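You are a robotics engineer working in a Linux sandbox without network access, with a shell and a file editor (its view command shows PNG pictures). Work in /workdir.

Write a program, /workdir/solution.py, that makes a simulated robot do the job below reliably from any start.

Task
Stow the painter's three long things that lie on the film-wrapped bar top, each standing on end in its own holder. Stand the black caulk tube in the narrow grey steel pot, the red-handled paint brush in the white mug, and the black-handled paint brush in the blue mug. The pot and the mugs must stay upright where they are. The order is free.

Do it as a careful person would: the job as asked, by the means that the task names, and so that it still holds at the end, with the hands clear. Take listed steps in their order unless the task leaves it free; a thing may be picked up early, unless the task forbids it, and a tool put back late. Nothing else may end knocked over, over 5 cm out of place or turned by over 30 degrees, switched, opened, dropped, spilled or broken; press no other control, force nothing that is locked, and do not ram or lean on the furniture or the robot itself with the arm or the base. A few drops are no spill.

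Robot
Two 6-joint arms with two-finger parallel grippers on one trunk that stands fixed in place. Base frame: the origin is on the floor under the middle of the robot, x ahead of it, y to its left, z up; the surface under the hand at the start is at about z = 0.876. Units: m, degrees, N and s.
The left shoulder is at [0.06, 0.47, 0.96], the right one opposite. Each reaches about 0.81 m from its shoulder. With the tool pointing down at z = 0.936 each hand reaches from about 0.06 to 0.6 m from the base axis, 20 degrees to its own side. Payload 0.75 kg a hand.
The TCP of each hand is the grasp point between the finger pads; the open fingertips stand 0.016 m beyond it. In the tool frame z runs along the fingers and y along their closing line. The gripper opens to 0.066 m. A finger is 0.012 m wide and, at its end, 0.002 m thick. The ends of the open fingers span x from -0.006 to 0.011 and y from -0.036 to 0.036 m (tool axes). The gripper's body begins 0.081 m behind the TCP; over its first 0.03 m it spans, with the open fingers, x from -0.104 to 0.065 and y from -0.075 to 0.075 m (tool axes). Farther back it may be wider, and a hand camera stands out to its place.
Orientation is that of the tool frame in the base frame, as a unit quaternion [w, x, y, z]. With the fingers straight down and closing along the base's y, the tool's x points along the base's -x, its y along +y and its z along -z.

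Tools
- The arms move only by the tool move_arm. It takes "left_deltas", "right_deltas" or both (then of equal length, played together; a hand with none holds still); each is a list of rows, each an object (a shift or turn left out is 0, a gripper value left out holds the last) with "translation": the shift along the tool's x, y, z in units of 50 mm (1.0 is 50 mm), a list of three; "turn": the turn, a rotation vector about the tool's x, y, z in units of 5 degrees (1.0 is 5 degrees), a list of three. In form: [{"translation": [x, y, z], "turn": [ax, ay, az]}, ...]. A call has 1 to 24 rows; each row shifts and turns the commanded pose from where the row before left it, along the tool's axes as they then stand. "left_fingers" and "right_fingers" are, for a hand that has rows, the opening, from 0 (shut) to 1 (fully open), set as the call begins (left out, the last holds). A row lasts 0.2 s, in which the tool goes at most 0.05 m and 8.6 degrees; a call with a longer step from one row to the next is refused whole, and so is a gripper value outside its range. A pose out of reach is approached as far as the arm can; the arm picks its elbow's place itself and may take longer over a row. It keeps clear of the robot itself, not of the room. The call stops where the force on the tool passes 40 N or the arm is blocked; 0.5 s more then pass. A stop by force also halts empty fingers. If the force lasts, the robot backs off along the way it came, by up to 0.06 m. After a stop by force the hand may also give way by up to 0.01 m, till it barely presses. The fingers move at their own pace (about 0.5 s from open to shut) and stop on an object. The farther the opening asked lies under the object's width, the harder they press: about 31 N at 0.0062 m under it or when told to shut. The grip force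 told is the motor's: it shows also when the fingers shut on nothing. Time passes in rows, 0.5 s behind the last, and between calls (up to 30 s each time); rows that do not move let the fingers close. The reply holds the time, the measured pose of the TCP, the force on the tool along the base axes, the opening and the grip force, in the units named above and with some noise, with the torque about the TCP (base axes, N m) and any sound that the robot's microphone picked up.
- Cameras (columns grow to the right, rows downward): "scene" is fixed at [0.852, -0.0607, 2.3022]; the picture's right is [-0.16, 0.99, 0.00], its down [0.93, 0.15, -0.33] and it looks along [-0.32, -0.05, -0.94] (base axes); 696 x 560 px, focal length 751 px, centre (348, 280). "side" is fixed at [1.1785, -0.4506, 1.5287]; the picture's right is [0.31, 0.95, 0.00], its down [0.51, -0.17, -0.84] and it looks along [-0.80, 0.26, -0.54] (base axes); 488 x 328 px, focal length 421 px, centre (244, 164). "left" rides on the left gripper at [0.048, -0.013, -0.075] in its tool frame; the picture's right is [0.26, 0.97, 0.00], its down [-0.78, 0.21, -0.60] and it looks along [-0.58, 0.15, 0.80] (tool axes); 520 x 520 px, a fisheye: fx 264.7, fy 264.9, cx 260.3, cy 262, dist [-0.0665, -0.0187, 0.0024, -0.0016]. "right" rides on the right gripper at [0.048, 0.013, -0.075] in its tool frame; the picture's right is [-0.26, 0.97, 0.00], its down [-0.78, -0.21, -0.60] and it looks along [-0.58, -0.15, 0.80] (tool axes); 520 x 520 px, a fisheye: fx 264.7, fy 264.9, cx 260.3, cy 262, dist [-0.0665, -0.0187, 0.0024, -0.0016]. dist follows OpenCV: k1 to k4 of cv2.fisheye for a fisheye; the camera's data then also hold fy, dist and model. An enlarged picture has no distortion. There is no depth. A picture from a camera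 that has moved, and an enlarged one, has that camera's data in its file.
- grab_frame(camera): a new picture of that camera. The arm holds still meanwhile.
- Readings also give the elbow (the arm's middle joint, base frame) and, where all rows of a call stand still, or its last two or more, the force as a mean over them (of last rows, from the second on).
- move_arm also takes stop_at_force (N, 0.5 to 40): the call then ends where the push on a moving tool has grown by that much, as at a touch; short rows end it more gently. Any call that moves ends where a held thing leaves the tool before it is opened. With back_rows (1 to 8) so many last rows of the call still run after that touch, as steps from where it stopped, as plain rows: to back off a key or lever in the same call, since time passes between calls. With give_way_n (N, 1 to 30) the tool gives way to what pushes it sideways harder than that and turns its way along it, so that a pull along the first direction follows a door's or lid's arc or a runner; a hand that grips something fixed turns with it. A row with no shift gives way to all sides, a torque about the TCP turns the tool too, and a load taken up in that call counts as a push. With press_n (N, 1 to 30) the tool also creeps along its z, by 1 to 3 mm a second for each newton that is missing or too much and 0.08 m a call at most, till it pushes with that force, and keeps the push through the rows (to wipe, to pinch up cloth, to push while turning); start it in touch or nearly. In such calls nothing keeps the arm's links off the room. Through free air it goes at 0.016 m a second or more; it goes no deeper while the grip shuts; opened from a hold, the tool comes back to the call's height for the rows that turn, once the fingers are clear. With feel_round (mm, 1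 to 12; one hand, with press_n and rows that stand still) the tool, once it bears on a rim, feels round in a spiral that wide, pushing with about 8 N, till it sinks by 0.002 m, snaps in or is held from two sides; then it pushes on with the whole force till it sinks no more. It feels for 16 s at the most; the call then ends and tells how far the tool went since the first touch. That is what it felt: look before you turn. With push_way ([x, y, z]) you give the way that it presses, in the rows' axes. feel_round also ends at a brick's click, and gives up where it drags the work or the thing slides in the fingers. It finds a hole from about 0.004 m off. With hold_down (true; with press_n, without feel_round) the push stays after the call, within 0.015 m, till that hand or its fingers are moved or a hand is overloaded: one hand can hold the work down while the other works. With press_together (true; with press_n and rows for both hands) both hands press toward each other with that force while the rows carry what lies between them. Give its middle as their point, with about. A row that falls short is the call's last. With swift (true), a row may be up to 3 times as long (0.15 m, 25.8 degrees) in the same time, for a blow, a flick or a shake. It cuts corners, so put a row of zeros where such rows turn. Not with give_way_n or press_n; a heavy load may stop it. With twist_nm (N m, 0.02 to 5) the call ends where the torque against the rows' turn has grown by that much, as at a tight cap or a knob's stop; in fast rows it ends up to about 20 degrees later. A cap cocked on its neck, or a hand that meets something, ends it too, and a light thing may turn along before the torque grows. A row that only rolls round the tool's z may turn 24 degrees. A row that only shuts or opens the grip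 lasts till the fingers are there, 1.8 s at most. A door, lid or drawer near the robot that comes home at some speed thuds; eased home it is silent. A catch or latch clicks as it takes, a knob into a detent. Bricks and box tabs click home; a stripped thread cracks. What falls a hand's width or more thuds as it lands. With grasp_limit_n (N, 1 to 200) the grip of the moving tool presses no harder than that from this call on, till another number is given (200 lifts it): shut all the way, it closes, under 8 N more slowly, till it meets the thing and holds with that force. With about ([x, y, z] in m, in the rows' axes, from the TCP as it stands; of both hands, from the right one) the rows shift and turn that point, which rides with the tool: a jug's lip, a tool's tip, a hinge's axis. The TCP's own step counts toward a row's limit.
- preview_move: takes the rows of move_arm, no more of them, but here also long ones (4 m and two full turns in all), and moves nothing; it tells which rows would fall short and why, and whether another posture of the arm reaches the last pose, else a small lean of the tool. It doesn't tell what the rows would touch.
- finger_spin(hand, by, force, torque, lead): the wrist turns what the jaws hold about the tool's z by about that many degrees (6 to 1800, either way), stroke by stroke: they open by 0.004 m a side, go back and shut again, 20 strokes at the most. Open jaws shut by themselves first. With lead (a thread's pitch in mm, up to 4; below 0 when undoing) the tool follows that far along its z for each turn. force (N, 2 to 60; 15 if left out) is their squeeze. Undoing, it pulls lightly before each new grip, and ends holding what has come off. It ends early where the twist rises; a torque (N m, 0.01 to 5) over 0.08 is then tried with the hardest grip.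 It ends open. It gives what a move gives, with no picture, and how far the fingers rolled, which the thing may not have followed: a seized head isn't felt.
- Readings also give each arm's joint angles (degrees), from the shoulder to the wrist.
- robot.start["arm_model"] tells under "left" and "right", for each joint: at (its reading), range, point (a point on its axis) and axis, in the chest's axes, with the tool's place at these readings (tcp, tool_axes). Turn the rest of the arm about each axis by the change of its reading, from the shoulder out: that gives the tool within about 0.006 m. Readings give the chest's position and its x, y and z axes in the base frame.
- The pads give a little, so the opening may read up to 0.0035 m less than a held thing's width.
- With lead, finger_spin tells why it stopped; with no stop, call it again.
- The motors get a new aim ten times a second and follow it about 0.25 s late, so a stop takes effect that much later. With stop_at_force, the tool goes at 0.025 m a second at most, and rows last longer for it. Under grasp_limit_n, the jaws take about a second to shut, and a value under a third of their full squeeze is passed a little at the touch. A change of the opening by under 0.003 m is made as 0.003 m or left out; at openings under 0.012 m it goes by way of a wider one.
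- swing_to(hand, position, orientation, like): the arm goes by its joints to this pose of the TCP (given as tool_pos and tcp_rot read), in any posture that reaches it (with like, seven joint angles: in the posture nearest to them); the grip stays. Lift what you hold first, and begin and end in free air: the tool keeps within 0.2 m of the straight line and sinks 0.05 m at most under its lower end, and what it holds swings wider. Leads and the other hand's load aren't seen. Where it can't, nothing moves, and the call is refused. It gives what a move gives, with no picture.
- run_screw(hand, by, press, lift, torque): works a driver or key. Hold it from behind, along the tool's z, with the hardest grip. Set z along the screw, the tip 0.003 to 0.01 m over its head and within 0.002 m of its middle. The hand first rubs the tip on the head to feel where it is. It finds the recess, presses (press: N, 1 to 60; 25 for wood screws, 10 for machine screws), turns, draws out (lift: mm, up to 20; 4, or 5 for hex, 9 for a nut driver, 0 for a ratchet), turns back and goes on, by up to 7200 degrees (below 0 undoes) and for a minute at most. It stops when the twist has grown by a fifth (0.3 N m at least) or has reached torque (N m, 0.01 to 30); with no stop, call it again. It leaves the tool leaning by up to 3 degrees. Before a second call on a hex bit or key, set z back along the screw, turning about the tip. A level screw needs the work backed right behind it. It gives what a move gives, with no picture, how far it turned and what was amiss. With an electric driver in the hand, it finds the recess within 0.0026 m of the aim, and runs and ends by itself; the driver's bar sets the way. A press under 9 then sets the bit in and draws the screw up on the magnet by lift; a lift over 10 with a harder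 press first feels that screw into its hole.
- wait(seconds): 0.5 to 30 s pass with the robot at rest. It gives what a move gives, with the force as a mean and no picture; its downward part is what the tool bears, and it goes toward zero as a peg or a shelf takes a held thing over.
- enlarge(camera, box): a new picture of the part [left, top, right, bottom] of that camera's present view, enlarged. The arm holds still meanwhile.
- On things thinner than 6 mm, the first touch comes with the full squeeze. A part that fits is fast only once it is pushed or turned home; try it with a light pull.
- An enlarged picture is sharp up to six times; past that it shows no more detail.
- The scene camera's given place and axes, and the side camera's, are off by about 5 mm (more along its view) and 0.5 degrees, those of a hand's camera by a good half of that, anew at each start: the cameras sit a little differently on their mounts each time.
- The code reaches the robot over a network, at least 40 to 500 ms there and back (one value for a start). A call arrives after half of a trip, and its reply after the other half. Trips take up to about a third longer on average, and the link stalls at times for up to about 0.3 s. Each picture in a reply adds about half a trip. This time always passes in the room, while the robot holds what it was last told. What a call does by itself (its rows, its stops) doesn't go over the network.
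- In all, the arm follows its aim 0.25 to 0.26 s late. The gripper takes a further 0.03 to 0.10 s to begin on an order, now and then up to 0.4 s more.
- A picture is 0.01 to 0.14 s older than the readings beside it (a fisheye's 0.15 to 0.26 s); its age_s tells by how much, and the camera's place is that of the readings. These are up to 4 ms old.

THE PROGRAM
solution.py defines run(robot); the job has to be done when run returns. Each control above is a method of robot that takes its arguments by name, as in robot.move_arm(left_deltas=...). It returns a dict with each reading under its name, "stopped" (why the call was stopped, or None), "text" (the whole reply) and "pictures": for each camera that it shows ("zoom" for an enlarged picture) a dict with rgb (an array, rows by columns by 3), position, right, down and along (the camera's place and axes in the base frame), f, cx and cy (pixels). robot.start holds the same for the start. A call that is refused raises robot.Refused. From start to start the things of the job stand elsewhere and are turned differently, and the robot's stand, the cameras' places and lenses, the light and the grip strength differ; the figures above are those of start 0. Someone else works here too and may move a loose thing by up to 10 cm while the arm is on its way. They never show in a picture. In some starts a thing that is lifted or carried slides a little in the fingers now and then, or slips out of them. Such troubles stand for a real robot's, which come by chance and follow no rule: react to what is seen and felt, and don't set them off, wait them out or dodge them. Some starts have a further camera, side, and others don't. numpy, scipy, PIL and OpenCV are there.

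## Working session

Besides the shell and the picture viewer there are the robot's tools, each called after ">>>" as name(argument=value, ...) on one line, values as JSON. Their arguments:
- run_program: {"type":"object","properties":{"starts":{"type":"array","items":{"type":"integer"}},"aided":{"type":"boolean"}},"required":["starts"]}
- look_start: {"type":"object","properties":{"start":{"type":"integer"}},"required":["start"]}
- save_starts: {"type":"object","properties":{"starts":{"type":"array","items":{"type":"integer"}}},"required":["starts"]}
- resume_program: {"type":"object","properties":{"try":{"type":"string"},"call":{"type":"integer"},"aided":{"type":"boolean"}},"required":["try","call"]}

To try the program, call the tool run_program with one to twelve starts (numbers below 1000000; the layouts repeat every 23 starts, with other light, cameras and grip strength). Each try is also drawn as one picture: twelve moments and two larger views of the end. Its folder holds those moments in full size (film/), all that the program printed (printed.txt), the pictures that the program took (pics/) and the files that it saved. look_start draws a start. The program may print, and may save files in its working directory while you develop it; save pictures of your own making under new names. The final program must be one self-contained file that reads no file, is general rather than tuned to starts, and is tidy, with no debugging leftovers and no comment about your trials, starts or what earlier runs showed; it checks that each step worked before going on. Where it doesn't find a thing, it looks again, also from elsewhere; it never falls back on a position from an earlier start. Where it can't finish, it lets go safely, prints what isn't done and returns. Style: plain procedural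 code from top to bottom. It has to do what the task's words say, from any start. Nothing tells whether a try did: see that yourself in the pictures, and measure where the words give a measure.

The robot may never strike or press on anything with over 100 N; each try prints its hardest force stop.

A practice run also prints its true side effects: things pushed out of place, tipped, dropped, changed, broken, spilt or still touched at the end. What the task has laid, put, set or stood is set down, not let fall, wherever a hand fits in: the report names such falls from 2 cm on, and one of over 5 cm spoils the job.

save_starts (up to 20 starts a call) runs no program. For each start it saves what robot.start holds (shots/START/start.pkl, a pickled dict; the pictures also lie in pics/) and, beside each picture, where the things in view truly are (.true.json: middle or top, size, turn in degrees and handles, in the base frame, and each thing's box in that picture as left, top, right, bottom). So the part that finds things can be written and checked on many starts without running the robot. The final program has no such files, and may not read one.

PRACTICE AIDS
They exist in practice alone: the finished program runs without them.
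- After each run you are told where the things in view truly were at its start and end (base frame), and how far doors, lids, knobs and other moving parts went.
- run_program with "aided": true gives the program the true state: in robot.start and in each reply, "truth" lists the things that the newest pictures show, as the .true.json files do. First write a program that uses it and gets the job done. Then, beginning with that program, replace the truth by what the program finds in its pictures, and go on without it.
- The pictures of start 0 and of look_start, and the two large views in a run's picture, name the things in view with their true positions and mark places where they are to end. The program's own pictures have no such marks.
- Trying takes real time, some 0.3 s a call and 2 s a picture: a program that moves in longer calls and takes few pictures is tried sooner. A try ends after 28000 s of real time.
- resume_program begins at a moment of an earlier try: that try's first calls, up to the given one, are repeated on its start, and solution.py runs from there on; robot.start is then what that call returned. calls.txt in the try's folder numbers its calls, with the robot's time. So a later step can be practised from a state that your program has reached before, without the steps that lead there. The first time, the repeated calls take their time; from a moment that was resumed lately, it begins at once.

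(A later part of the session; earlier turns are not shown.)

```bash
cd /workdir/work; wc -l main.py harness.py; sed -n 1,420p main.py
```

```text
 1215 main.py
   76 harness.py
 1291 total
"""Stand the caulk tube and the two paint brushes on end in their holders.

The scene camera finds things and holders. A thing is gripped across its middle with the hand's
camera on the side of its upper end, so that, once it is upright, that camera looks down along
it into the holder. Gripping and inserting are steered by that camera.

Poses are 4 x 4 matrices. A thing's own frame has its origin at the end it will stand on, z along
its length, y across its width and x through its thickness. Lengths are in metres.
"""
import itertools
from types import SimpleNamespace

import cv2
import numpy as np
from scipy.spatial.transform import Rotation

EX, EY, EZ = np.eye(3)
CIRCLE = np.array([[np.cos(a), np.sin(a), 0] for a in np.radians(np.arange(0, 360, 22.5))])
inv = np.linalg.inv

# ---------------------------------------------------------------- the job

TOP = 0.876
KINDS = ('blue', 'white', 'pot', 'tube', 'red', 'black')
HOME = {'tube': 'pot', 'black': 'blue', 'red': 'white'}
NAME = {'tube': 'caulk tube', 'black': 'black-handled brush', 'red': 'red-handled brush',
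        'pot': 'steel pot', 'blue': 'blue mug', 'white': 'white mug'}
LENGTH = {'tube': 0.280, 'black': 0.222, 'red': 0.222, 'pot': 0.100, 'blue': 0.095, 'white': 0.095, 'broom': 0.45}
RADIUS = {'tube': 0.0235, 'black': 0.019, 'red': 0.019, 'pot': 0.030, 'blue': 0.039, 'white': 0.039, 'broom': 0.014}
BORE = {'pot': 0.0273, 'blue': 0.0355, 'white': 0.0355}
FLOOR = {'pot': 0.004, 'blue': 0.007, 'white': 0.007}
# Where along a thing the fingers go (the tube's point of balance, a brush's ferrule), and how far beyond
# the TCP its axis then lies.
GRIP_AT = {'tube': 0.118, 'black': 0.149, 'red': 0.149}
GRIP_DEPTH = {'tube': 0.001, 'black': 0.012, 'red': 0.012}
# The point on its axis by which a thing is placed: grip point, rim, or lower end of the broom's grip.
KEY = {**GRIP_AT, **{holder: LENGTH[holder] for holder in BORE}, 'broom': 0.1}
# The middle of the tube's yellow ring, and the end of its barrel.
RING, SHOULDER = 0.183, 0.215
# Each body as cylinders along its z axis: from, to, radius, offset along x.
BRUSH = ((0, 0.125, 0.012, 0), (0.125, 0.222, 0.02, 0))
MUG = ((0, 0.095, 0.039, 0), (0.015, 0.085, 0.024, 0.052))
BODY = {'tube': ((0, SHOULDER, 0.024, 0), (SHOULDER, 0.28, 0.007, 0)), 'black': BRUSH, 'red': BRUSH,
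        'pot': ((0, 0.1, 0.03, 0),), 'blue': MUG, 'white': MUG, 'broom': ((-0.01, 0.5, 0.025, 0),)}
# A brush handle's corners: place along it, half width, half thickness.
HANDLE = np.array([[0, 0.0065, 0.005], [0.061, 0.0115, 0.0065], [0.109, 0.0083, 0.0065], [0.135, 0.018, 0.007]])

# ---------------------------------------------------------------- the robot

SIDE = {'left': -1, 'right': 1}
UPPER_ARM, FOREARM, WRIST, ELBOW_OFFSET = 0.3059, 0.300, 0.1997, np.radians(11.31)
# Joint ranges used; the wrist stays bent one way, clear of its singular straight posture.
LOW = np.radians([-100, -50, 18, -173, 14, -173])
HIGH = np.radians([100, 69, 165, 173, 125, 173])
# Balls (x, y, z, radius in the tool frame) that cover half of the open hand.
HALF_HAND = np.array([[0.002, 0.036, 0.008, 0.008], [0.004, 0.042, -0.02, 0.014], [0.008, 0.047, -0.052, 0.024],
                      [0, 0.055, -0.093, 0.03], [0, 0.02, -0.093, 0.033], [0.053, 0.013, -0.083, 0.013]])
HAND = np.vstack([HALF_HAND, HALF_HAND * [1, -1, 1, 1],
                  [[-0.078, 0, -0.107, 0.034], [0, 0, -0.14, 0.035], [0, 0, -0.2, 0.042]]])
# Corners of a finger (y from its pad) and of the rail, which hide part of the hand camera's view.
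FINGER = np.array([[-0.004, 0, 0.017], [0.008, 0, 0.017], [0.008, 0.004, 0.017], [-0.016, 0, -0.075],
                   [0.024, 0, -0.055], [0.032, 0.015, -0.05], [0.032, 0.025, -0.055], [-0.016, 0.03, -0.075]])
RAIL = np.array(list(itertools.product((-0.03, 0.01), (-0.08, 0.08), (-0.074, -0.085))))

# Tilts of the grip (degrees), height of the first look at a thing, height of its foot over the rim
# before it goes in, and how far the hand draws back after letting go.
TILTS, LOOK, HOVER, BACK_OFF = (-5, 5, 15, 25), 0.11, 0.04, 0.07
# On the way in: the foot's height over the rim at each look, and how closely it keeps to the middle till then.
STAGES = {'tube': ((0.03, 0.002), (0.012, 0.0012), (-0.015, 0.0012), (-0.05, 0.002)),
          'black': ((0.02, 0.004), (-0.03, 0.004)), 'red': ((0.02, 0.004), (-0.03, 0.004))}
# The upward force that is more than the joints' friction accounts for.
TOUCH = 12
STILL = {'translation': [0, 0, 0]}


class Setback(Exception):
    """A step did not work out."""


# ---------------------------------------------------------------- poses

def unit(v):
    return v / np.maximum(np.linalg.norm(v, axis=-1, keepdims=True), 1e-12)


def frame(axes=np.eye(3), origin=(0, 0, 0)):
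    T = np.zeros(np.broadcast_shapes(np.shape(axes)[:-2], np.shape(origin)[:-1]) + (4, 4))
    T[..., :3, :3], T[..., :3, 3], T[..., 3, 3] = axes, origin, 1
    return T


def shift(vector):
    return frame(origin=vector)


def turn(vector, about=np.zeros(3)):
    R = Rotation.from_rotvec(vector).as_matrix()
    return frame(R, about - R @ about)


def place(T, points):
    return points @ T[:3, :3].T + T[:3, 3]


def spin(axis, angles):
    """Rotation matrices about one axis, for an array of angles."""
    K, angles = np.cross(np.eye(3), axis), np.asarray(angles)[..., None, None]
    return np.eye(3) + np.sin(angles) * K + (1 - np.cos(angles)) * (K @ K)


def difference(a, b):
    """The shift and the rotation vector from pose a to pose b, in the axes of a."""
    step = inv(a) @ b
    return step[:3, 3], Rotation.from_matrix(step[:3, :3]).as_rotvec()


def turn_between(a, b):
    """The rotation vector that takes direction a to direction b."""
    axis = np.cross(a, b)
    return unit(axis) * np.arctan2(np.linalg.norm(axis), a @ b)


def key_point(kind, pose):
    return place(pose, KEY[kind] * EZ)


def level(kind, standing):
    """The height of the key point of a thing that stands or lies on the crumpled film."""
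    return TOP + (0.003 + KEY[kind] if standing else 0.027 if kind == 'tube' else 0.016)


def posed(kind, point, axis, face=EZ):
    """The pose with the key point at point, z along axis and x toward face."""
    y = unit(np.cross(axis, face))
    return frame(np.stack([np.cross(y, axis), y, axis], -1), point - KEY[kind] * axis)


def upright(pose):
    return pose[2, 2] > 0.5


def facing(kind, pose, face):
    """The same thing with x toward face; one that lies is taken to lie level."""
    return posed(kind, key_point(kind, pose), unit(pose[:3, 2] * [1, 1, upright(pose)]), face)


def heading(angle):
    return np.array([np.cos(angle), np.sin(angle), 0])


# ---------------------------------------------------------------- seeing

# The colour step expected across an edge, as weights on (brightness, redness, blueness).
DARK, PALE, GREY, RED = (-1.6, -1.0, 1.8), (1.0, -1.0, 2.6), (0, -2.0, 4.5), (0, 2.2, 0)
BRIGHTER, DARKER, YELLOWER, LESS_YELLOW = (2.2, 0, 0), (-2.2, 0, 0), (0.6, 0, -1.2), (-0.6, 0, 1.2)
DULL, YELLOW, ANY = (-1.0, -1.5, 3.0), (1.5, 0, -1.2), (0, 0, 0)
# Lowest and highest (brightness, redness, blueness) of a colour, and the stretches of each thing that have it.
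COLOUR = {'dark': ((0, -1, -0.25), (0.85, 0.2, 0.3)), 'pale': ((0.75, -1, -0.19), (2, 0.15, 0.2)),
          'red': ((0, 0.3, -2), (2, 2, 0)), 'yellow': ((0.5, -1, -2), (2, 0.35, -0.36)),
          'brown': ((0.5, 0, -0.6), (1.7, 0.35, -0.2)), 'blue': ((0, -2, 0.17), (2, 0.1, 3)),
          'grey': ((0, -1, -0.19), (1.3, 0.15, 0.2)), 'lit': ((0.6, -1, -2), (2, 0.35, -0.05)),
          'steel': ((0.25, -1, -0.32), (1.05, 0.15, 0.2)), 'tan': ((0.15, 0.08, -0.6), (1.05, 0.35, -0.22))}
STRETCHES = {'tube': ((0.02, 0.17, 'dark'), (0.181, 0.185, 'yellow'), (0.203, 0.213, 'pale')),
             'black': ((0.02, 0.12, 'grey'), (0.14, 0.16, 'pale'), (0.175, 0.215, 'brown')),
             'red': ((0.02, 0.12, 'red'), (0.14, 0.16, 'pale'), (0.175, 0.215, 'brown')),
             'broom': ((0.01, 0.09, 'grey'), (0.11, 0.25, 'lit'))}
# What becomes of a brush's colours once it is upright and turned from the light.
SHADED = {'pale': 'steel', 'brown': 'tan'}
# The likeness from which on a thing counts as found.
SURE = 0.52
# How far from a rough or a close guess edges are sought, round by round.
COARSE, FINE = (0.012, 0.008, 0.005, 0.003, 0.002), (0.003, 0.002, 0.001)


def project(view, points):
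    d = points - view['position']
    x, y, z = d @ view['right'], d @ view['down'], d @ view['along']
    if 'dist' in view:
        r = np.maximum(np.hypot(x, y), 1e-9)
        angle = np.minimum(np.arctan2(r, z), 1.4)
        scale = angle * np.polyval(np.append(view['dist'][::-1], 1), angle ** 2) / r
    else:
        scale = 1 / np.maximum(z, 0.005)
    return np.stack([view['cx'] - 0.5 + view['f'] * x * scale,
                     view['cy'] - 0.5 + view.get('fy', view['f']) * y * scale], -1)


def sample(image, pixels):
    pixels = pixels.astype(np.float32)
    return cv2.remap(image, pixels[..., 0], pixels[..., 1], cv2.INTER_LINEAR)


def prepare(picture):
    """Add colour features (brightness relative to the wood) and a map of the usable pixels."""
    rgb = cv2.GaussianBlur(picture['rgb'].astype(np.float32), (0, 0), 0.7)
    light = rgb.mean(-1)
    red = (rgb[..., 0] - rgb[..., 1]) / (light + 15)
    blue = (rgb[..., 2] - (rgb[..., 0] + rgb[..., 1]) / 2) / (light + 15)
    wood = (blue < -0.15) & (blue > -0.5)
    usual = np.median(light[wood]) if wood.mean() > 0.02 else 120
    clear = np.ones(light.shape, np.float32)
    if 'dist' in picture:
        v, u = np.indices(light.shape)
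        clear[np.hypot(u - picture['cx'], v - picture['cy']) > 0.48 * len(light)] = 0
    features = np.dstack([np.minimum(light / usual, 1.8), red, blue]).astype(np.float32)
    return dict(picture, features=features, clear=clear)


def hiding(view, corners, margin=2):
    """The view without the part that a convex body with these corners covers."""
    clear, middle, t = view['clear'].copy(), corners.mean(0), np.linspace(0, 1, 7)[:, None]
    pairs = np.array(list(itertools.combinations(corners, 2)))
    a, b = pairs[:, :1], pairs[:, 1:]
    fans = np.concatenate([middle + t * (a - middle), a + t * (b - a), b + t * (middle - b)], 1)
    covered = np.zeros(clear.shape, np.uint8)
    for fan in np.rint(np.clip(project(view, fans), -9000, 9000)).astype(np.int32):
        cv2.fillPoly(covered, [fan], 1)
    clear[cv2.dilate(covered, np.ones((2 * margin + 1,) * 2, np.uint8)) > 0] = 0
    return dict(view, clear=clear)


def hiding_thing(view, kind, pose):
    """The view without the part that this thing covers."""
    if kind in ('red', 'black'):
        parts = [(0, 0.125, 0.007, 0.012), (0.125, LENGTH[kind], 0.008, 0.019)]
    else:
        parts = [(0, SHOULDER if kind == 'tube' else LENGTH[kind], RADIUS[kind], RADIUS[kind])]
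    for z0, z1, half_x, half_y in parts:
        corners = np.vstack([CIRCLE * [half_x, half_y, 0] + z * EZ for z in (z0, z1)])
        view = hiding(view, place(pose, corners))
    return view


def straight(a, b, outward, step, count):
    t = (np.arange(count)[:, None] + 0.5) / count
    return [(np.array(a) * (1 - t) + np.array(b) * t, unit(np.subtract(b, a)), outward, step)]


def flanks(eye, z0, z1, r0, r1, step, count):
    """The two outlines of a cone about the z axis."""
    half = np.arccos(min((r0 + r1) / 2 / max(np.hypot(*eye[:2]), 1e-6), 1))
    sides = [heading(np.arctan2(eye[1], eye[0]) + a) for a in (-half, half)]
    return [straight(r0 * n + z0 * EZ, r1 * n + z1 * EZ, n, step, count)[0] for n in sides]


def arc(eye, z, r, near, outward, step, count):
    """The near or far part of a circle about the z axis; outward is (radial, axial)."""
    half = np.arccos(min(r / max(np.hypot(*eye[:2]), 1e-6), 1))
    spread = np.linspace(-0.85, 0.85, count)
    angles = np.arctan2(eye[1], eye[0]) + (spread * half if near else np.pi + spread * (np.pi - half))
    n = np.array([heading(a) for a in angles])
    return [(r * n + z * EZ, np.cross(EZ, n), outward[0] * n + outward[1] * EZ, step)]


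def end_on(kind, eye):
    """Whether this is the tube, seen so steeply from its nozzle's end that only its pale shoulder stands out."""
    return kind == 'tube' and eye[2] - SHOULDER > 2 * np.hypot(*eye[:2])


def outline(kind, eye, standing):
    """A thing's edges seen from eye, in its own frame: points, tangents, outward ways, colour steps."""
    r, length = RADIUS[kind], LENGTH[kind]
    if kind in BORE:
        wall, bore, above = PALE if kind == 'white' else GREY, BORE[kind], eye[2] - FLOOR[kind]
        # From right above, the outer wall is hidden and the rim's inner edge shows all round.
        beside = np.hypot(*eye[:2]) > r + 0.012
        parts = arc(eye, length, r, False, (1, 1), wall, 16)
        parts += arc(eye, length, bore, beside, (-1, 0), BRIGHTER, 16)
        if beside:
            parts += arc(eye, 0.002, r, True, (1, -1), wall, 8) + flanks(eye, 0.01, length, r, r, wall, 6)
        if kind == 'pot':
            parts += arc(eye, length, bore, False, (-1, 0), BRIGHTER, 12)
        elif above < 0.4:
            points, tangents, outward, step = arc(eye, FLOOR[kind], bore - 0.003, False, (1, 0), DARKER, 16)[0]
            seen = np.hypot(*(points + (eye - points) * (length - FLOOR[kind]) / above)[:, :2].T) < bore - 0.003
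            parts += [(points[seen], tangents[seen], outward[seen], step)]
    elif end_on(kind, eye):
        parts = arc(eye, SHOULDER, r, False, (1, 1), PALE, 18) + arc(eye, 0.2008, r, True, (1, -1), PALE, 12)
    elif kind == 'tube':
        parts = flanks(eye, 0.012, 0.176, r, r, DARK, 14) + flanks(eye, 0.225, 0.277, 0.0068, 0.0032, PALE, 3)
        parts += arc(eye, 0.001, r, eye[2] > 0, (1, -1), PALE, 9)
        for z, step in ((0.0098, BRIGHTER), (0.1797, LESS_YELLOW), (0.1862, YELLOWER), (0.2008, DARKER)):
            parts += arc(eye, z, r, True, (0, 1), step, 7)
    elif kind == 'broom':
        parts = flanks(eye, 0.005, 0.095, r, r, DULL, 10) + flanks(eye, 0.11, 0.25, 0.0115, 0.0115, YELLOW, 8)
        parts += arc(eye, 0, r, eye[2] > 0, (1, -1), DULL, 5) + arc(eye, 0.1, r, True, (0, 1), DARKER, 5)
    else:
        # An upright brush is seen against the room, and its steel shows no colour of its own.
        handle, face, parts = RED if kind == 'red' else DULL, np.sign(eye[0]), []
        for side in (-1, 1):
            x = -face if side * eye[1] > 0.015 else face
            corners = [(x * (thick - 0.001), side * wide, z) for z, wide, thick in HANDLE]
            for a, b, count in zip(corners, corners[1:], (6, 5, 3)):
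                parts += straight(a, b, side * EY, handle, count)
            parts += straight((x * 0.007, side * 0.0187, 0.138), (x * 0.007, side * 0.0187, 0.164), side * EY,
                              ANY if standing else PALE, 5)
            if standing:
                parts += straight((x * 0.006, side * 0.018, 0.168), (x * 0.005, side * 0.019, 0.22), side * EY, ANY, 7)
        x = -face if eye[2] < 0 else face
        parts += straight((x * 0.004, -0.005, 0), (x * 0.004, 0.005, 0), -EZ, handle, 3)
        parts += straight((face * 0.008, -0.016, 0.166), (face * 0.008, 0.016, 0.166), EZ, GREY, 5)
        parts += straight((face * 0.0075, -0.015, 0.135), (face * 0.0075, 0.015, 0.135), EZ,
                          RED if kind == 'red' else DARKER, 5)
        if standing:
            x = -face if eye[2] > length else face
            parts += straight((x * 0.005, -0.017, length), (x * 0.005, 0.017, length), EZ, ANY, 7)
    return [np.vstack([np.broadcast_to(part[i], part[0].shape) for part in parts]) for i in range(4)]


def drawn(view, kind, pose, mapping):
    """The outline through a mapping to a plane: own points, mapped points, their normals, colour steps."""
    points, tangents, outward, steps = outline(kind, place(inv(pose), view['position']), upright(pose))
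    at, ahead, aside = (mapping(place(pose, points + 1e-4 * d)) for d in (0, tangents, outward))
    normals = unit((ahead - at)[:, ::-1] * [1, -1])
    return points, at, normals * np.sign(((aside - at) * normals).sum(-1, keepdims=True)), steps


def trace(view, kind, pose, span):
    """For each usable outline point, the best edge in the picture within span across it."""
    points, at, normals, steps = drawn(view, kind, pose, lambda X: project(view, X))
    scale = view['f'] / np.linalg.norm(place(pose, points) - view['position'], axis=-1)
    pitch = np.maximum(span * scale, 2.0) / 10
    t = np.arange(-10, 11)
    line = at[:, None] + (pitch[:, None] * t)[..., None] * normals[:, None]
    gap = (np.maximum(1.5, 2 * pitch)[:, None] * normals)[:, None]
    change = sample(view['features'], line - gap) - sample(view['features'], line + gap)
    contrast = np.where(steps.any(-1)[:, None], (change * steps[:, None]).sum(-1), np.abs(change) @ (1.5, 1.5, 2))
    usable = sample(view['clear'], line - gap) * sample(view['clear'], line + gap) > 0.99
    contrast = np.maximum(contrast, 0) * usable
    best = (np.tanh(contrast) * np.exp(-0.5 * (t / 9) ** 2)).argmax(1)
    peak = contrast * (np.abs(t - t[best, None]) <= np.maximum(3, 2 / pitch)[:, None])
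    mass = np.maximum(peak - 0.6 * peak.max(1, keepdims=True), 0) + 1e-9
    offset = (mass * t).sum(1) / mass.sum(1) * pitch
    return {'points': points, 'found': at + offset[:, None] * normals, 'normals': normals, 'scale': scale,
            'offset': offset, 'usable': usable[:, 10], 'strength': np.minimum(peak.max(1), 1) * usable[:, 10]}


def has_colour(view, points, colour):
    """For rows of points: 1 where the picture has this colour, 0 where it has not, NaN where it is hidden."""
    pixels = project(view, points)
    values, (low, high) = sample(view['features'], pixels), COLOUR[colour]
    return np.where(sample(view['clear'], pixels) > 0.99, ((values > low) & (values < high)).all(-1), np.nan)


def colour_share(view, points, colour):
    """The share of the visible points that have this colour, or None if none is visible."""
    hits = has_colour(view, points[None], colour) if len(points) else np.nan
    return np.nanmean(hits) if np.isfinite(hits).any() else None


def likeness(view, kind, pose):
    """From 0 to 1: how well the picture's edges and colours agree with this thing at this pose."""
    edge = trace(view, kind, pose, 0.002)
    hits = edge['strength'] * np.exp(-0.5 * (edge['offset'] / np.hypot(1.2, 0.0008 * edge['scale'])) ** 2)
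    score = hits.sum() / max(edge['usable'].sum(), 0.4 * len(hits))
    if kind in BORE:
        shell = np.array([r * heading(a) + z * EZ for r, z in ((0.039, 0.03), (0.039, 0.07), (0.055, 0.08))
                          for a in np.radians(np.arange(0, 360, 6))])
        bluish = (colour_share(view, place(pose, shell), 'blue') or 0) > 0.015
        plumb = np.exp(-(np.hypot(*pose[:2, 2]) / 0.2) ** 4)
        return score * plumb * (1 if bluish == (kind == 'blue') or kind == 'pot' else 0.6)
    eye = place(inv(pose), view['position'])
    if end_on(kind, eye):
        return score ** 2 * (colour_share(view, place(pose, 0.016 * CIRCLE + SHOULDER * EZ), 'pale') or 0)
    face = np.sign(eye[0]) * 0.007 * EX if kind in ('red', 'black') else RADIUS[kind] * unit(eye * [1, 1, 0])
    for z0, z1, colour in STRETCHES[kind]:
        points = np.array([face + z * EZ + aside * np.cross(EZ, unit(face))
                           for z in np.linspace(z0, z1, 8) for aside in (-0.004, 0, 0.004)])
        colour = SHADED.get(colour, colour) if kind != 'tube' and upright(pose) else colour
        # At a grazing angle a glossy surface shows the room instead of its own colour.
        share = colour_share(view, place(pose, points[unit(eye - points) @ unit(face) > 0.35]), colour)
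        score *= 0.85 if share is None else 0.5 + 0.5 * min(share / 0.7, 1)
    return score


def fit(views, kind, guess, freedom, spans):
    """Pull a pose onto the pictures' edges. freedom: how far it may shift and turn along its own axes."""
    def moved(x):
        x = x * freedom
        return guess @ shift(x[:3]) @ turn(x[3:], KEY[kind] * EZ)

    def misfit(x):
        pose = moved(x)
        at = np.vstack([project(view, place(pose, edge['points'])) for view, edge in zip(views, edges)])
        return ((at - found) * normals).sum(-1) / np.hypot(1.0, span * scale / 4)

    x = np.zeros(6)
    for span in spans:
        edges = [trace(view, kind, moved(x), span) for view in views]
        found, normals, scale, strength = (np.concatenate([edge[key] for edge in edges])
                                           for key in ('found', 'normals', 'scale', 'strength'))
        for _ in range(3):
            r = misfit(x)
            J = np.stack([(misfit(x + 1e-3 * e) - r) / 1e-3 for e in np.eye(6)], -1)
            weight = strength ** 2 / (1 + r * r)
            x = x - np.linalg.solve(J.T * weight @ J + np.eye(6), J.T @ (weight * r) + x)
    return np.mean([likeness(view, kind, moved(x)) for view in views]), moved(x)


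def slide(view, kind, centre, half, poses, count, cell=0.004):
    """Slide the poses over a level window about centre. Returns the best places as (score, pose)."""
    n, pad, eye = np.ceil(np.array(half) / cell).astype(int), int(0.2 / cell), view['position']
    gx, gy = np.meshgrid(*[np.arange(-k - pad, k + pad + 1) * cell for k in n], indexing='ij')
    pixels = project(view, centre + np.stack([gx, gy, 0 * gx], -1))
    blur = 0.35 * cell * view['f'] / np.linalg.norm(centre - eye)
    plan = sample(cv2.GaussianBlur(view['features'], (0, 0), blur), pixels)
    plan[sample(view['clear'], pixels) < 0.99] = np.nan

    def onto_plan(X):
        return (eye + (X - eye) * (centre[2] - eye[2]) / np.minimum(X[:, 2:] - eye[2], -0.01) - centre)[:, :2] / cell

    def window(at):
        i, j = np.clip(np.rint(at).astype(int) + pad, 0, 2 * pad)
        return plan[i:i + 2 * n[0] + 1, j:j + 2 * n[1] + 1]

    scores = []
    for pose in poses:
        _, at, normals, steps = drawn(view, kind, pose, onto_plan)
        contrast = np.array([(window(a - 0.9 * d) - window(a + 0.9 * d)) @ step
                             for a, d, step in zip(at, normals, steps.astype(np.float32))])
```

```bash
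cd /workdir/work; sed -n 420,800p main.py
```

```text
                             for a, d, step in zip(at, normals, steps.astype(np.float32))])
        seen = np.maximum(np.isfinite(contrast).sum(0), 0.6 * len(at))
        scores.append(np.nansum(np.clip(contrast, -0.5, 1), 0) / seen)
    scores, found = np.array(scores), []
    for _ in range(count):
        k, i, j = np.unravel_index(scores.argmax(), scores.shape)
        found.append((scores[k, i, j], shift([(i - n[0]) * cell, (j - n[1]) * cell, 0]) @ poses[k]))
        scores[:, max(i - 3, 0):i + 4, max(j - 3, 0):j + 4] = -1
    return found


def best_fit(views, kind, guesses, freedom, spans=COARSE):
    return max((fit(views, kind, guess, np.array(freedom), spans) for guess in guesses), key=lambda result: result[0])


def find_lying(view, kind, centre, half, angles, leeway):
    """A lying thing within a window. leeway: how well its height is known."""
    poses = [posed(kind, centre, heading(a)) for a in angles]
    guesses = [pose for _, pose in slide(view, kind, centre, half, poses, 8)]
    return best_fit([view], kind, guesses, (leeway, 0.02, 0.02, 0.1, 0.08, 8 * leeway))


def find_upright(view, kind, centres, half, leeway):
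    """An upright thing whose key point lies within a window about one of the centres."""
    found = [hit for centre in centres
             for hit in slide(view, kind, centre, (half, half), [posed(kind, centre, EZ, EX)], 2, 0.003)]
    guesses = [pose for _, pose in sorted(found, key=lambda hit: -hit[0])[:5]]
    freedom = (0.02, 0.02, leeway, 5 * leeway, 5 * leeway, 0)
    score, pose = best_fit([view], kind, guesses, freedom)
    rim = key_point(kind, pose)
    tilted = [turn(5 * leeway * heading(a), rim) @ posed(kind, rim, EZ, EX) for a in np.radians(np.arange(0, 360, 60))]
    return best_fit([view], kind, [pose] + tilted, freedom, COARSE[2:])


def with_handle(view, kind, pose):
    """A mug's pose, spun so that x points at its handle. A handle not seen is taken to be behind the mug."""
    view = hiding_thing(view, kind, pose)
    bow = np.array([[0.052 + 0.015 * np.cos(a), 0, 0.05 + 0.027 * np.sin(a)] for a in np.linspace(-2, 2, 15)])
    spun = [pose @ turn(a * EZ) for a in np.radians(np.arange(0, 360, 6))]
    shares = np.array([colour_share(view, place(p, bow), 'blue' if kind == 'blue' else 'pale') or 0 for p in spun])
    shares = sum(np.roll(shares, k) for k in (-1, 0, 1)) / 3
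    behind = [p[:3, 0] @ unit(p[:3, 3] - view['position']) for p in spun]
    return spun[np.argmax(shares if shares.max() > 0.35 else behind)]


def find_ring(view, poses):
    """Of these poses of the tube next to the camera, the one whose ring covers the yellow best: score and pose."""
    bow = RADIUS['tube'] * np.array([heading(a) for a in np.linspace(-0.8, 0.8, 13)])
    yellow = [np.nansum(has_colour(view, carried(poses, bow + (RING + z) * EZ), 'yellow'), -1) / len(bow)
              for z in (-0.0024, 0.0024, -0.0041, 0.0041, -0.007, 0.007)]
    scores = (yellow[0] + yellow[1] - sum(yellow[2:]) / 2) / 2
    return scores.max(), poses[scores.argmax()]


def find_foot(view, pose):
    """Swing the tube about its ring till its foot lies on a thin bright line: score and pose."""
    swings = np.radians([(a, b, 0) for a in np.arange(-3, 3.1, 0.25) for b in np.arange(-18, 18, 0.08)])
    poses = pose @ shift(RING * EZ) @ frame(Rotation.from_rotvec(swings).as_matrix()) @ shift(-RING * EZ)
    bow = arc(place(inv(pose), view['position']), 0, RADIUS['tube'], True, (0, 0), None, 25)[0][0]
    line, inside, outside = (sample(view['features'], project(view, carried(poses, bow + z * EZ)))
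                             for z in (0.005, 0.017, -0.007))
    ridge = (line - np.maximum(inside, outside))[..., 0].clip(0, 0.25).mean(-1) / 0.25
    return ridge.max(), poses[ridge.argmax()]


def find_standing(view, kind, pose, face):
    """A thing that leans on the rim of its holder, which stands at pose. face: where its x pointed when let go."""
    holder, guesses = HOME[kind], []
    reach, leans = (0.003, [2]) if kind == 'tube' else (BORE[holder] - 0.008, np.arange(6, 56, 7))
    for a, lean in itertools.product(np.radians(np.arange(0, 360, 20)), np.radians(leans)):
        axis = np.cos(lean) * EZ + np.sin(lean) * heading(a)
        inside = min((LENGTH[holder] - FLOOR[holder]) / np.cos(lean), 2 * reach / np.sin(lean))
        key = LENGTH[holder] * EZ + reach * heading(a) + (KEY[kind] - inside) * axis
        guesses += [pose @ posed(kind, key, axis, toward) for toward in (face, heading(a))]
    mouth = place(pose, BORE[holder] * CIRCLE + LENGTH[holder] * EZ)
    clear = hiding_thing(view, holder, pose)['clear'] + view['clear'] - hiding(view, mouth, 0)['clear']
    return best_fit([dict(view, clear=clear)], kind, guesses, (0.005, 0.005, 0.004, 0.05, 0.05, 0.3))


def find_broom(view):
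    """The broom whose handle leans in over the far edge of the bar."""
    guesses = []
    for y in (-0.4, 0, 0.4):
        centre = np.array([0.68, y, TOP + 0.1])
        poses = [posed('broom', centre, unit(heading(a) - 1.15 * EZ)) for a in np.radians(np.arange(-90, 91, 5))]
        guesses += [pose for _, pose in slide(view, 'broom', centre, (0.2, 0.2), poses, 2)]
    return best_fit([view], 'broom', guesses, (0.015, 0.015, 0.015, 0.1, 0.1, 0))


# ---------------------------------------------------------------- the arms

def shoulder(hand):
    return np.array([0.06, -0.47 * SIDE[hand], 0.96])


def forward(hand, q):
    """The tool's poses and the elbow's places for an array of joint angles."""
    base = spin(EZ, SIDE[hand] * q[..., 0])
    elbow = shoulder(hand) + UPPER_ARM * (base @ spin(EY, q[..., 1] + ELBOW_OFFSET))[..., 2]
    fore = base @ spin(EY, q[..., 1] + q[..., 2])
    R = fore @ spin(EZ, SIDE[hand] * q[..., 3]) @ spin(EY, q[..., 4]) @ spin(EZ, SIDE[hand] * q[..., 5])
    return frame(R, elbow + FOREARM * fore[..., 2] + WRIST * R[..., 2]), elbow


def inverse(hand, T):
    """The joint angles for an array of tool poses. A pose out of reach gives a straight elbow."""
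    w = T[..., :3, 3] - WRIST * T[..., :3, 2] - shoulder(hand)
    d = np.clip(np.linalg.norm(w, axis=-1), 0.05, UPPER_ARM + FOREARM - 1e-6)
    swing, pitch = np.arctan2(w[..., 1], w[..., 0]), np.arctan2(np.hypot(w[..., 0], w[..., 1]), w[..., 2])
    upper = pitch - np.arccos((UPPER_ARM ** 2 + d * d - FOREARM ** 2) / (2 * UPPER_ARM * d)) - ELBOW_OFFSET
    fore = pitch + np.arccos((FOREARM ** 2 + d * d - UPPER_ARM ** 2) / (2 * FOREARM * d))
    M = np.swapaxes(spin(EZ, swing) @ spin(EY, fore), -1, -2) @ T[..., :3, :3]
    return np.stack([SIDE[hand] * swing, upper, fore - upper, SIDE[hand] * np.arctan2(M[..., 1, 2], M[..., 0, 2]),
                     np.arccos(np.clip(M[..., 2, 2], -1, 1)), SIDE[hand] * np.arctan2(M[..., 2, 1], -M[..., 2, 0])], -1)


def slack(q):
    """How far each joint is from its limits. The wrist bends less with the gripper's motor on the inside."""
    room = np.minimum(q - LOW, HIGH - q)
    room[..., 4] = np.minimum(room[..., 4], HIGH[4] - 0.45 * np.maximum(-np.cos(q[..., 5]), 0) - q[..., 4])
    return room


def tool_pose(job, hand):
    w, x, y, z = job.now[hand + '_tcp_rot']
    return frame(Rotation.from_quat([x, y, z, w]).as_matrix(), job.now[hand + '_tool_pos'])


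def held_pose(job, hand):
    return tool_pose(job, hand) @ inv(job.grip)


def joint_angles(job, hand):
    return np.radians(np.delete(job.now[hand + '_joint angles'], 2))


def links(job, hand):
    """The arm as it stands, as cylinders: start, end, radius."""
    tool, elbow = forward(hand, joint_angles(job, hand))
    wrist, tip, motor, camera = place(tool, np.array([[0, 0, -WRIST], [0, 0, 0.02], [-0.115, 0, -0.1], [0.07, 0, -0.1]]))
    return [(shoulder(hand), elbow, 0.05), (elbow, wrist, 0.045), (wrist, tip, 0.045), (motor, camera, 0.04),
            (*place(tool, np.array([[0, -0.08, -0.085], [0, 0.08, -0.085]])), 0.035)]


# ---------------------------------------------------------------- planning

def obstacles(job, hand, but=()):
    """What the hand has to keep clear of, as cylinders: start, end, radius."""
    found = [(place(pose, x * EX + z0 * EZ), place(pose, x * EX + z1 * EZ), radius)
             for kind, pose in job.poses.items() if kind not in but for z0, z1, radius, x in BODY[kind]]
    for other in SIDE:
        found.append((shoulder(other) - 0.15 * EZ, shoulder(other) + 0.03 * EZ, 0.075))
        if other != hand:
            found += [(a, b, radius + 0.02) for a, b, radius in links(job, other)]
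    return found


def load_balls(kind, grip):
    """Balls in the tool frame that cover a held thing."""
    return np.array([[*place(inv(grip), z * EZ), radius] for z0, z1, radius, _ in BODY[kind]
                     for z in np.linspace(z0 + radius / 2, z1 - radius / 2, int((z1 - z0) / 0.03) + 1)])


def carried(tools, balls):
    return balls[:, :3] @ np.swapaxes(tools[..., :3, :3], -1, -2) + tools[..., None, :3, 3]


def clearance(centres, radii, cylinders):
    """The least gap between the balls and the cylinders."""
    least = np.full(centres.shape[:-1], 1.0)
    for a, b, radius in cylinders:
        d, length = centres - a, np.linalg.norm(b - a)
        along = d @ (b - a) / length
        out = np.sqrt(np.maximum(np.einsum('...i,...i', d, d) - along ** 2, 0)) - radius
        beyond = np.abs(along - length / 2) - length / 2
        gap = np.hypot(np.maximum(out, 0), np.maximum(beyond, 0)) + np.minimum(np.maximum(out, beyond), 0)
        least = np.minimum(least, gap)
    return (least - radii).min(-1)


def straying(job, centres, radii):
    """How far the balls reach into unknown room: past the outermost things on the bar, or behind the arms."""
    ys = [key_point(kind, pose)[1] for kind, pose in job.poses.items()] or [0]
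    past = np.maximum(min(ys) - 0.04 - centres[..., 1], centres[..., 1] - max(ys) - 0.07) + radii
    return np.maximum(np.minimum(past, centres[..., 0] + radii - 0.45), radii - centres[..., 0]).clip(0).max(-1)


def hazard(job, hand, q, cylinders, load=None):
    """For an array of postures: a cost for strain and closeness, the least gap and the least joint slack."""
    tools, elbow = forward(hand, q)
    balls = HAND if load is None else np.vstack([HAND, load])
    wrist = tools[..., :3, 3] - WRIST * tools[..., :3, 2]
    centres = np.concatenate([carried(tools, balls), np.stack([elbow, (elbow + wrist) / 2], -2)], -2)
    radii = np.append(balls[:, 3], (0.045, 0.04))
    gap = clearance(centres[..., :-2, :], radii[:-2], cylinders)
    gap = np.minimum(gap, clearance(centres[..., -1:, :], radii[-1:], cylinders))
    gap = np.minimum(gap, (centres[..., 2] - radii).min(-1) - TOP + 0.02 * (load is None))
    room = slack(q)
    strain = np.exp(-np.maximum(room / np.radians([5, 4, 6, 6, 7, 6]), -3)).sum(-1)
    strain += 0.4 * np.exp((np.radians(45) - q[..., 2]) / np.radians(14))
    cost = strain + 3 * np.exp(-np.maximum(gap, -0.04) / 0.013) + (straying(job, centres, radii) / 0.02) ** 2
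    return cost, gap, room.min(-1)


def sequence_cost(job, hand, tools, cylinders):
    """The cost of sequences of tool poses (second last array axes) that straight moves will join."""
    q = inverse(hand, tools)
    cost, gap, room = hazard(job, hand, q, cylinders)
    jump = np.abs(np.diff(q, axis=-2)).max((-1, -2))
    return np.where((room.min(-1) > 0) & (gap.min(-1) > 0) & (jump < 1), cost.mean(-1) + jump ** 2, np.inf)


def grip_for(kind, tilt):
    """The tool's pose in the thing's frame, with the fingers tilted toward its foot."""
    return frame(np.stack([EZ, EY, -EX], -1), GRIP_AT[kind] * EZ) @ turn(-tilt * EY) @ shift(-GRIP_DEPTH[kind] * EZ)


def raised(hand, tool, height):
    """The tool's pose that much higher, leaning away from the shoulder where the reach calls for it."""
    tool = shift(height * EZ) @ tool
    axis = unit(np.cross(tool[:3, 3] - shoulder(hand), EZ))
    leaning = np.array([turn(axis * lean, tool[:3, 3]) @ tool for lean in np.radians(np.arange(0, 36, 3))])
    return leaning[np.argmax(np.minimum(inverse(hand, leaning)[:, 2], np.radians(36)))]


def approach(hand, pose, grip, distance):
    """The tool's pose at a distance from the grip: over a lying thing, or beside one that stands."""
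    return pose @ grip @ shift(-distance * EZ) if upright(pose) else raised(hand, pose @ grip, distance)


def pick_cost(job, hand, kind, pose, grip):
    tools = np.array([approach(hand, pose, grip, distance) for distance in (LOOK, LOOK / 2, 0)])
    leaned = np.linalg.norm(difference(tools[-1], pose @ grip)[1])
    return sequence_cost(job, hand, tools, obstacles(job, hand, [kind])) + 8 * leaned


def seat_for(kind, azimuth, lean):
    """The thing's pose in its holder's frame: the hand comes from azimuth, and the thing leans toward it.

    A leaning thing stands off the middle, so that it all but rests on the rim.
    """
    face = heading(azimuth)
    axis = np.cos(lean) * EZ + np.sin(lean) * face
    return posed(kind, FLOOR[HOME[kind]] * EZ + 0.011 * np.sign(lean) * face + KEY[kind] * axis, axis, face)


def peek(hand, kind):
    """The tool's step aside that lets its camera see the holder past a thick thing."""
    return shift(np.array([0, 0.055 * SIDE[hand], -0.025]) * (kind == 'tube'))


def best_seat(job, hand, kind, grip):
    """The cheapest way to stand a thing, gripped like this, in its holder: cost and seat."""
    holder = HOME[kind]
    ways = list(itertools.product(np.radians(np.arange(0, 360, 4)), np.radians([0] if kind == 'tube' else [-9, 9])))
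    seats = np.array([seat_for(kind, *way) for way in ways])
    seated = shift(job.poses[holder][:3, 3]) @ seats @ grip
    over = shift((LENGTH[holder] + HOVER) * EZ) @ seated
    tools = np.stack([over @ peek(hand, kind), over, shift(0.06 * EZ) @ seated, seated, seated @ shift(-BACK_OFF * EZ)], 1)
    cost = sequence_cost(job, hand, tools, obstacles(job, hand, [kind, holder]))
    cost += 0.3 * (seated[:, 2, 2] > -0.05) + 2.5 * (np.array(ways)[:, 1] > 0)
    return cost.min(), seats[cost.argmin()]


def best_grip(job, kind, pose):
    """The cheapest way to take a thing at pose to its holder, or else to take it at all.

    Returns the cost, the hand, the grip and the side of the thing that the hand comes from.
    """
    options, faces = [], CIRCLE if upright(pose) else [EZ]
    for hand, tilt in itertools.product(SIDE, TILTS):
        grip = grip_for(kind, np.radians(tilt))
        costs = [pick_cost(job, hand, kind, facing(kind, pose, face), grip) for face in faces]
        cost = min(costs) + ((tilt - 15) / 20) ** 2
        if np.isfinite(cost):
            cost += min(best_seat(job, hand, kind, grip)[0], 50)
        options.append((cost, hand, grip, faces[np.argmin(costs)]))
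    return min(options, key=lambda option: option[0])


def free_spots(job, hand, kind):
    """Lying poses for a thing that are clear of the others and within the part of the bar known to be there."""
    known = cv2.convexHull(np.array(job.ground, np.float32))
    cylinders, balls = obstacles(job, hand, [kind]), load_balls(kind, np.eye(4))
    spots = np.array([posed(kind, np.array([x, y, level(kind, False)]), heading(a)) for x in np.arange(0.33, 0.7, 0.04)
                      for y in np.arange(-0.48, 0.5, 0.04) for a in np.radians(np.arange(0, 360, 30))])
    spots = spots[clearance(carried(spots, balls), balls[:, 3], cylinders) > 0.015]
    return [spot for spot in spots if all(cv2.pointPolygonTest(known, end[:2].tolist(), True) > 0.01
                                          for end in place(spot, np.outer([0, 0.21], EZ)))]


def route(job, hand, goal, load=None, but=()):
    """Tool poses along a smooth curve of the joints that keeps clear of everything."""
    start, end = joint_angles(job, hand), inverse(hand, goal)
    cylinders, rng = obstacles(job, hand, but), np.random.default_rng(0)
    _, gaps, rooms = hazard(job, hand, np.array([start, end]), cylinders, load)
    least_gap, least_room = min(0.02, gaps.min() - 0.002), min(0, rooms[0])

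    def curves(bends, count):
        t = (1 - np.cos(np.linspace(0, np.pi, count)[:, None])) / 2
        return start + t * (end - start) + sum(4 * t ** (k + 1) * (1 - t) ** (3 - k) * bends[:, None, k] for k in range(3))

    def costs(bends):
        q = curves(bends, 30)
        tips = forward(hand, q)[0][..., :3, 3]
        cost, gap, _ = hazard(job, hand, q, cylinders, load)
        cost = cost.mean(-1) + 0.3 * cost[:, 6:-6].max(-1) + 300 * (least_gap - gap.min(-1)).clip(0)
        cost += 1.2 * (np.diff(q, axis=1) ** 2).sum((1, 2)) + 2 * np.linalg.norm(np.diff(tips, axis=1), axis=-1).sum(-1)
        if load is not None:
            cost += (((tips[:, [0, -1], 0].min() - 0.02 - tips[..., 0]).clip(0) / 0.05) ** 2).mean(-1)
        return cost

    for width in (0.5, 1, 1.5):
        elite, spread = np.zeros((1, 3, 6)), width * np.tile([0.6, 0.6, 0.8, 1.0, 0.8, 1.0], (3, 1))
        for _ in range(10):
            bends = np.vstack([elite, elite.mean(0) + spread * rng.standard_normal((160, 3, 6))])
            elite = bends[np.argsort(costs(bends))[:16]]
            spread = 0.4 * spread + 0.6 * elite.std(0)
        q = curves(elite[:1], 300)[0]
        _, gap, room = hazard(job, hand, q, cylinders, load)
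        if gap.min() > least_gap - 0.003 and room.min() > least_room - 0.03:
            return forward(hand, q)[0]
    raise Setback('no clear way for the %s arm' % hand)


# ---------------------------------------------------------------- moving

def follow(job, hand, poses, pace):
    """Move along poses that begin where the tool stands. Tells whether it went the whole way."""
    steps = [difference(a, b) for a, b in zip(poses, poses[1:])]
    effort = np.cumsum([0] + [max(np.linalg.norm(d) / 0.025, np.linalg.norm(w) / 0.1) for d, w in steps]) / pace
    marks = np.searchsorted(effort, np.linspace(0, effort[-1], int(effort[-1]) + 2))
    steps = [difference(poses[a], poses[b]) for a, b in zip(marks, marks[1:])]
    rows = [{'translation': (d / 0.05).tolist(), 'turn': (np.degrees(w) / 5).tolist()} for d, w in steps] + [STILL]
    for first in range(0, len(rows), 24):
        job.now = job.robot.move_arm(**{hand + '_deltas': rows[first:first + 24]})
        if job.held and job.now[hand + '_width'] < 0.006:
            kind, job.held = job.held, None
            job.poses[kind] = held_pose(job, hand)
            job.missing.add(kind)
            raise Setback('the %s slipped out of the fingers' % NAME[kind])
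        if job.now['stopped']:
            return False
    return True


def move(job, hand, goal, pace):
    """Move straight to goal."""
    start = tool_pose(job, hand)
    d, w = difference(start, goal)
    return follow(job, hand, [start @ shift(t * d) @ turn(t * w) for t in np.linspace(0, 1, 80)], pace)


def settle(job, hand, goal, tolerance, pace=0.5):
    """Move straight to goal, and go on adding what the soft, sticking joints fall short by. Returns the rest."""
    added = np.zeros(3)
    for count in range(8):
        tool = tool_pose(job, hand)
        miss = (goal - tool)[:3, 3]
        added += miss * (count > 0)
        close = np.linalg.norm(miss * [1, 1, 0.5]) < tolerance
        if close and np.linalg.norm(difference(tool, goal)[1]) < 8 * tolerance or np.linalg.norm(added) > 0.045:
            break
        move(job, hand, goal, pace)
    return np.linalg.norm(miss)


def travel(job, hand, goal, load=None, but=()):
    for pace in (1, 0.6, 0.4, 0.3):
        if follow(job, hand, route(job, hand, goal, load, but), pace):
            break
    if np.linalg.norm(difference(tool_pose(job, hand), goal)[0]) > 0.06 or settle(job, hand, goal, 0.006) > 0.025:
        raise Setback('the %s hand did not get where it should' % hand)


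def creep(job, hand, goal, tolerance, tip=np.zeros(3), way=-1):
    """Go down (or up) to goal in short steps, keeping the tip, a point in the tool frame, plumb with its goal.

    Returns how far short it ends. It stops at a touch from below, and where the hand does not follow at all.
    """
    trail, touch = 0, False
```

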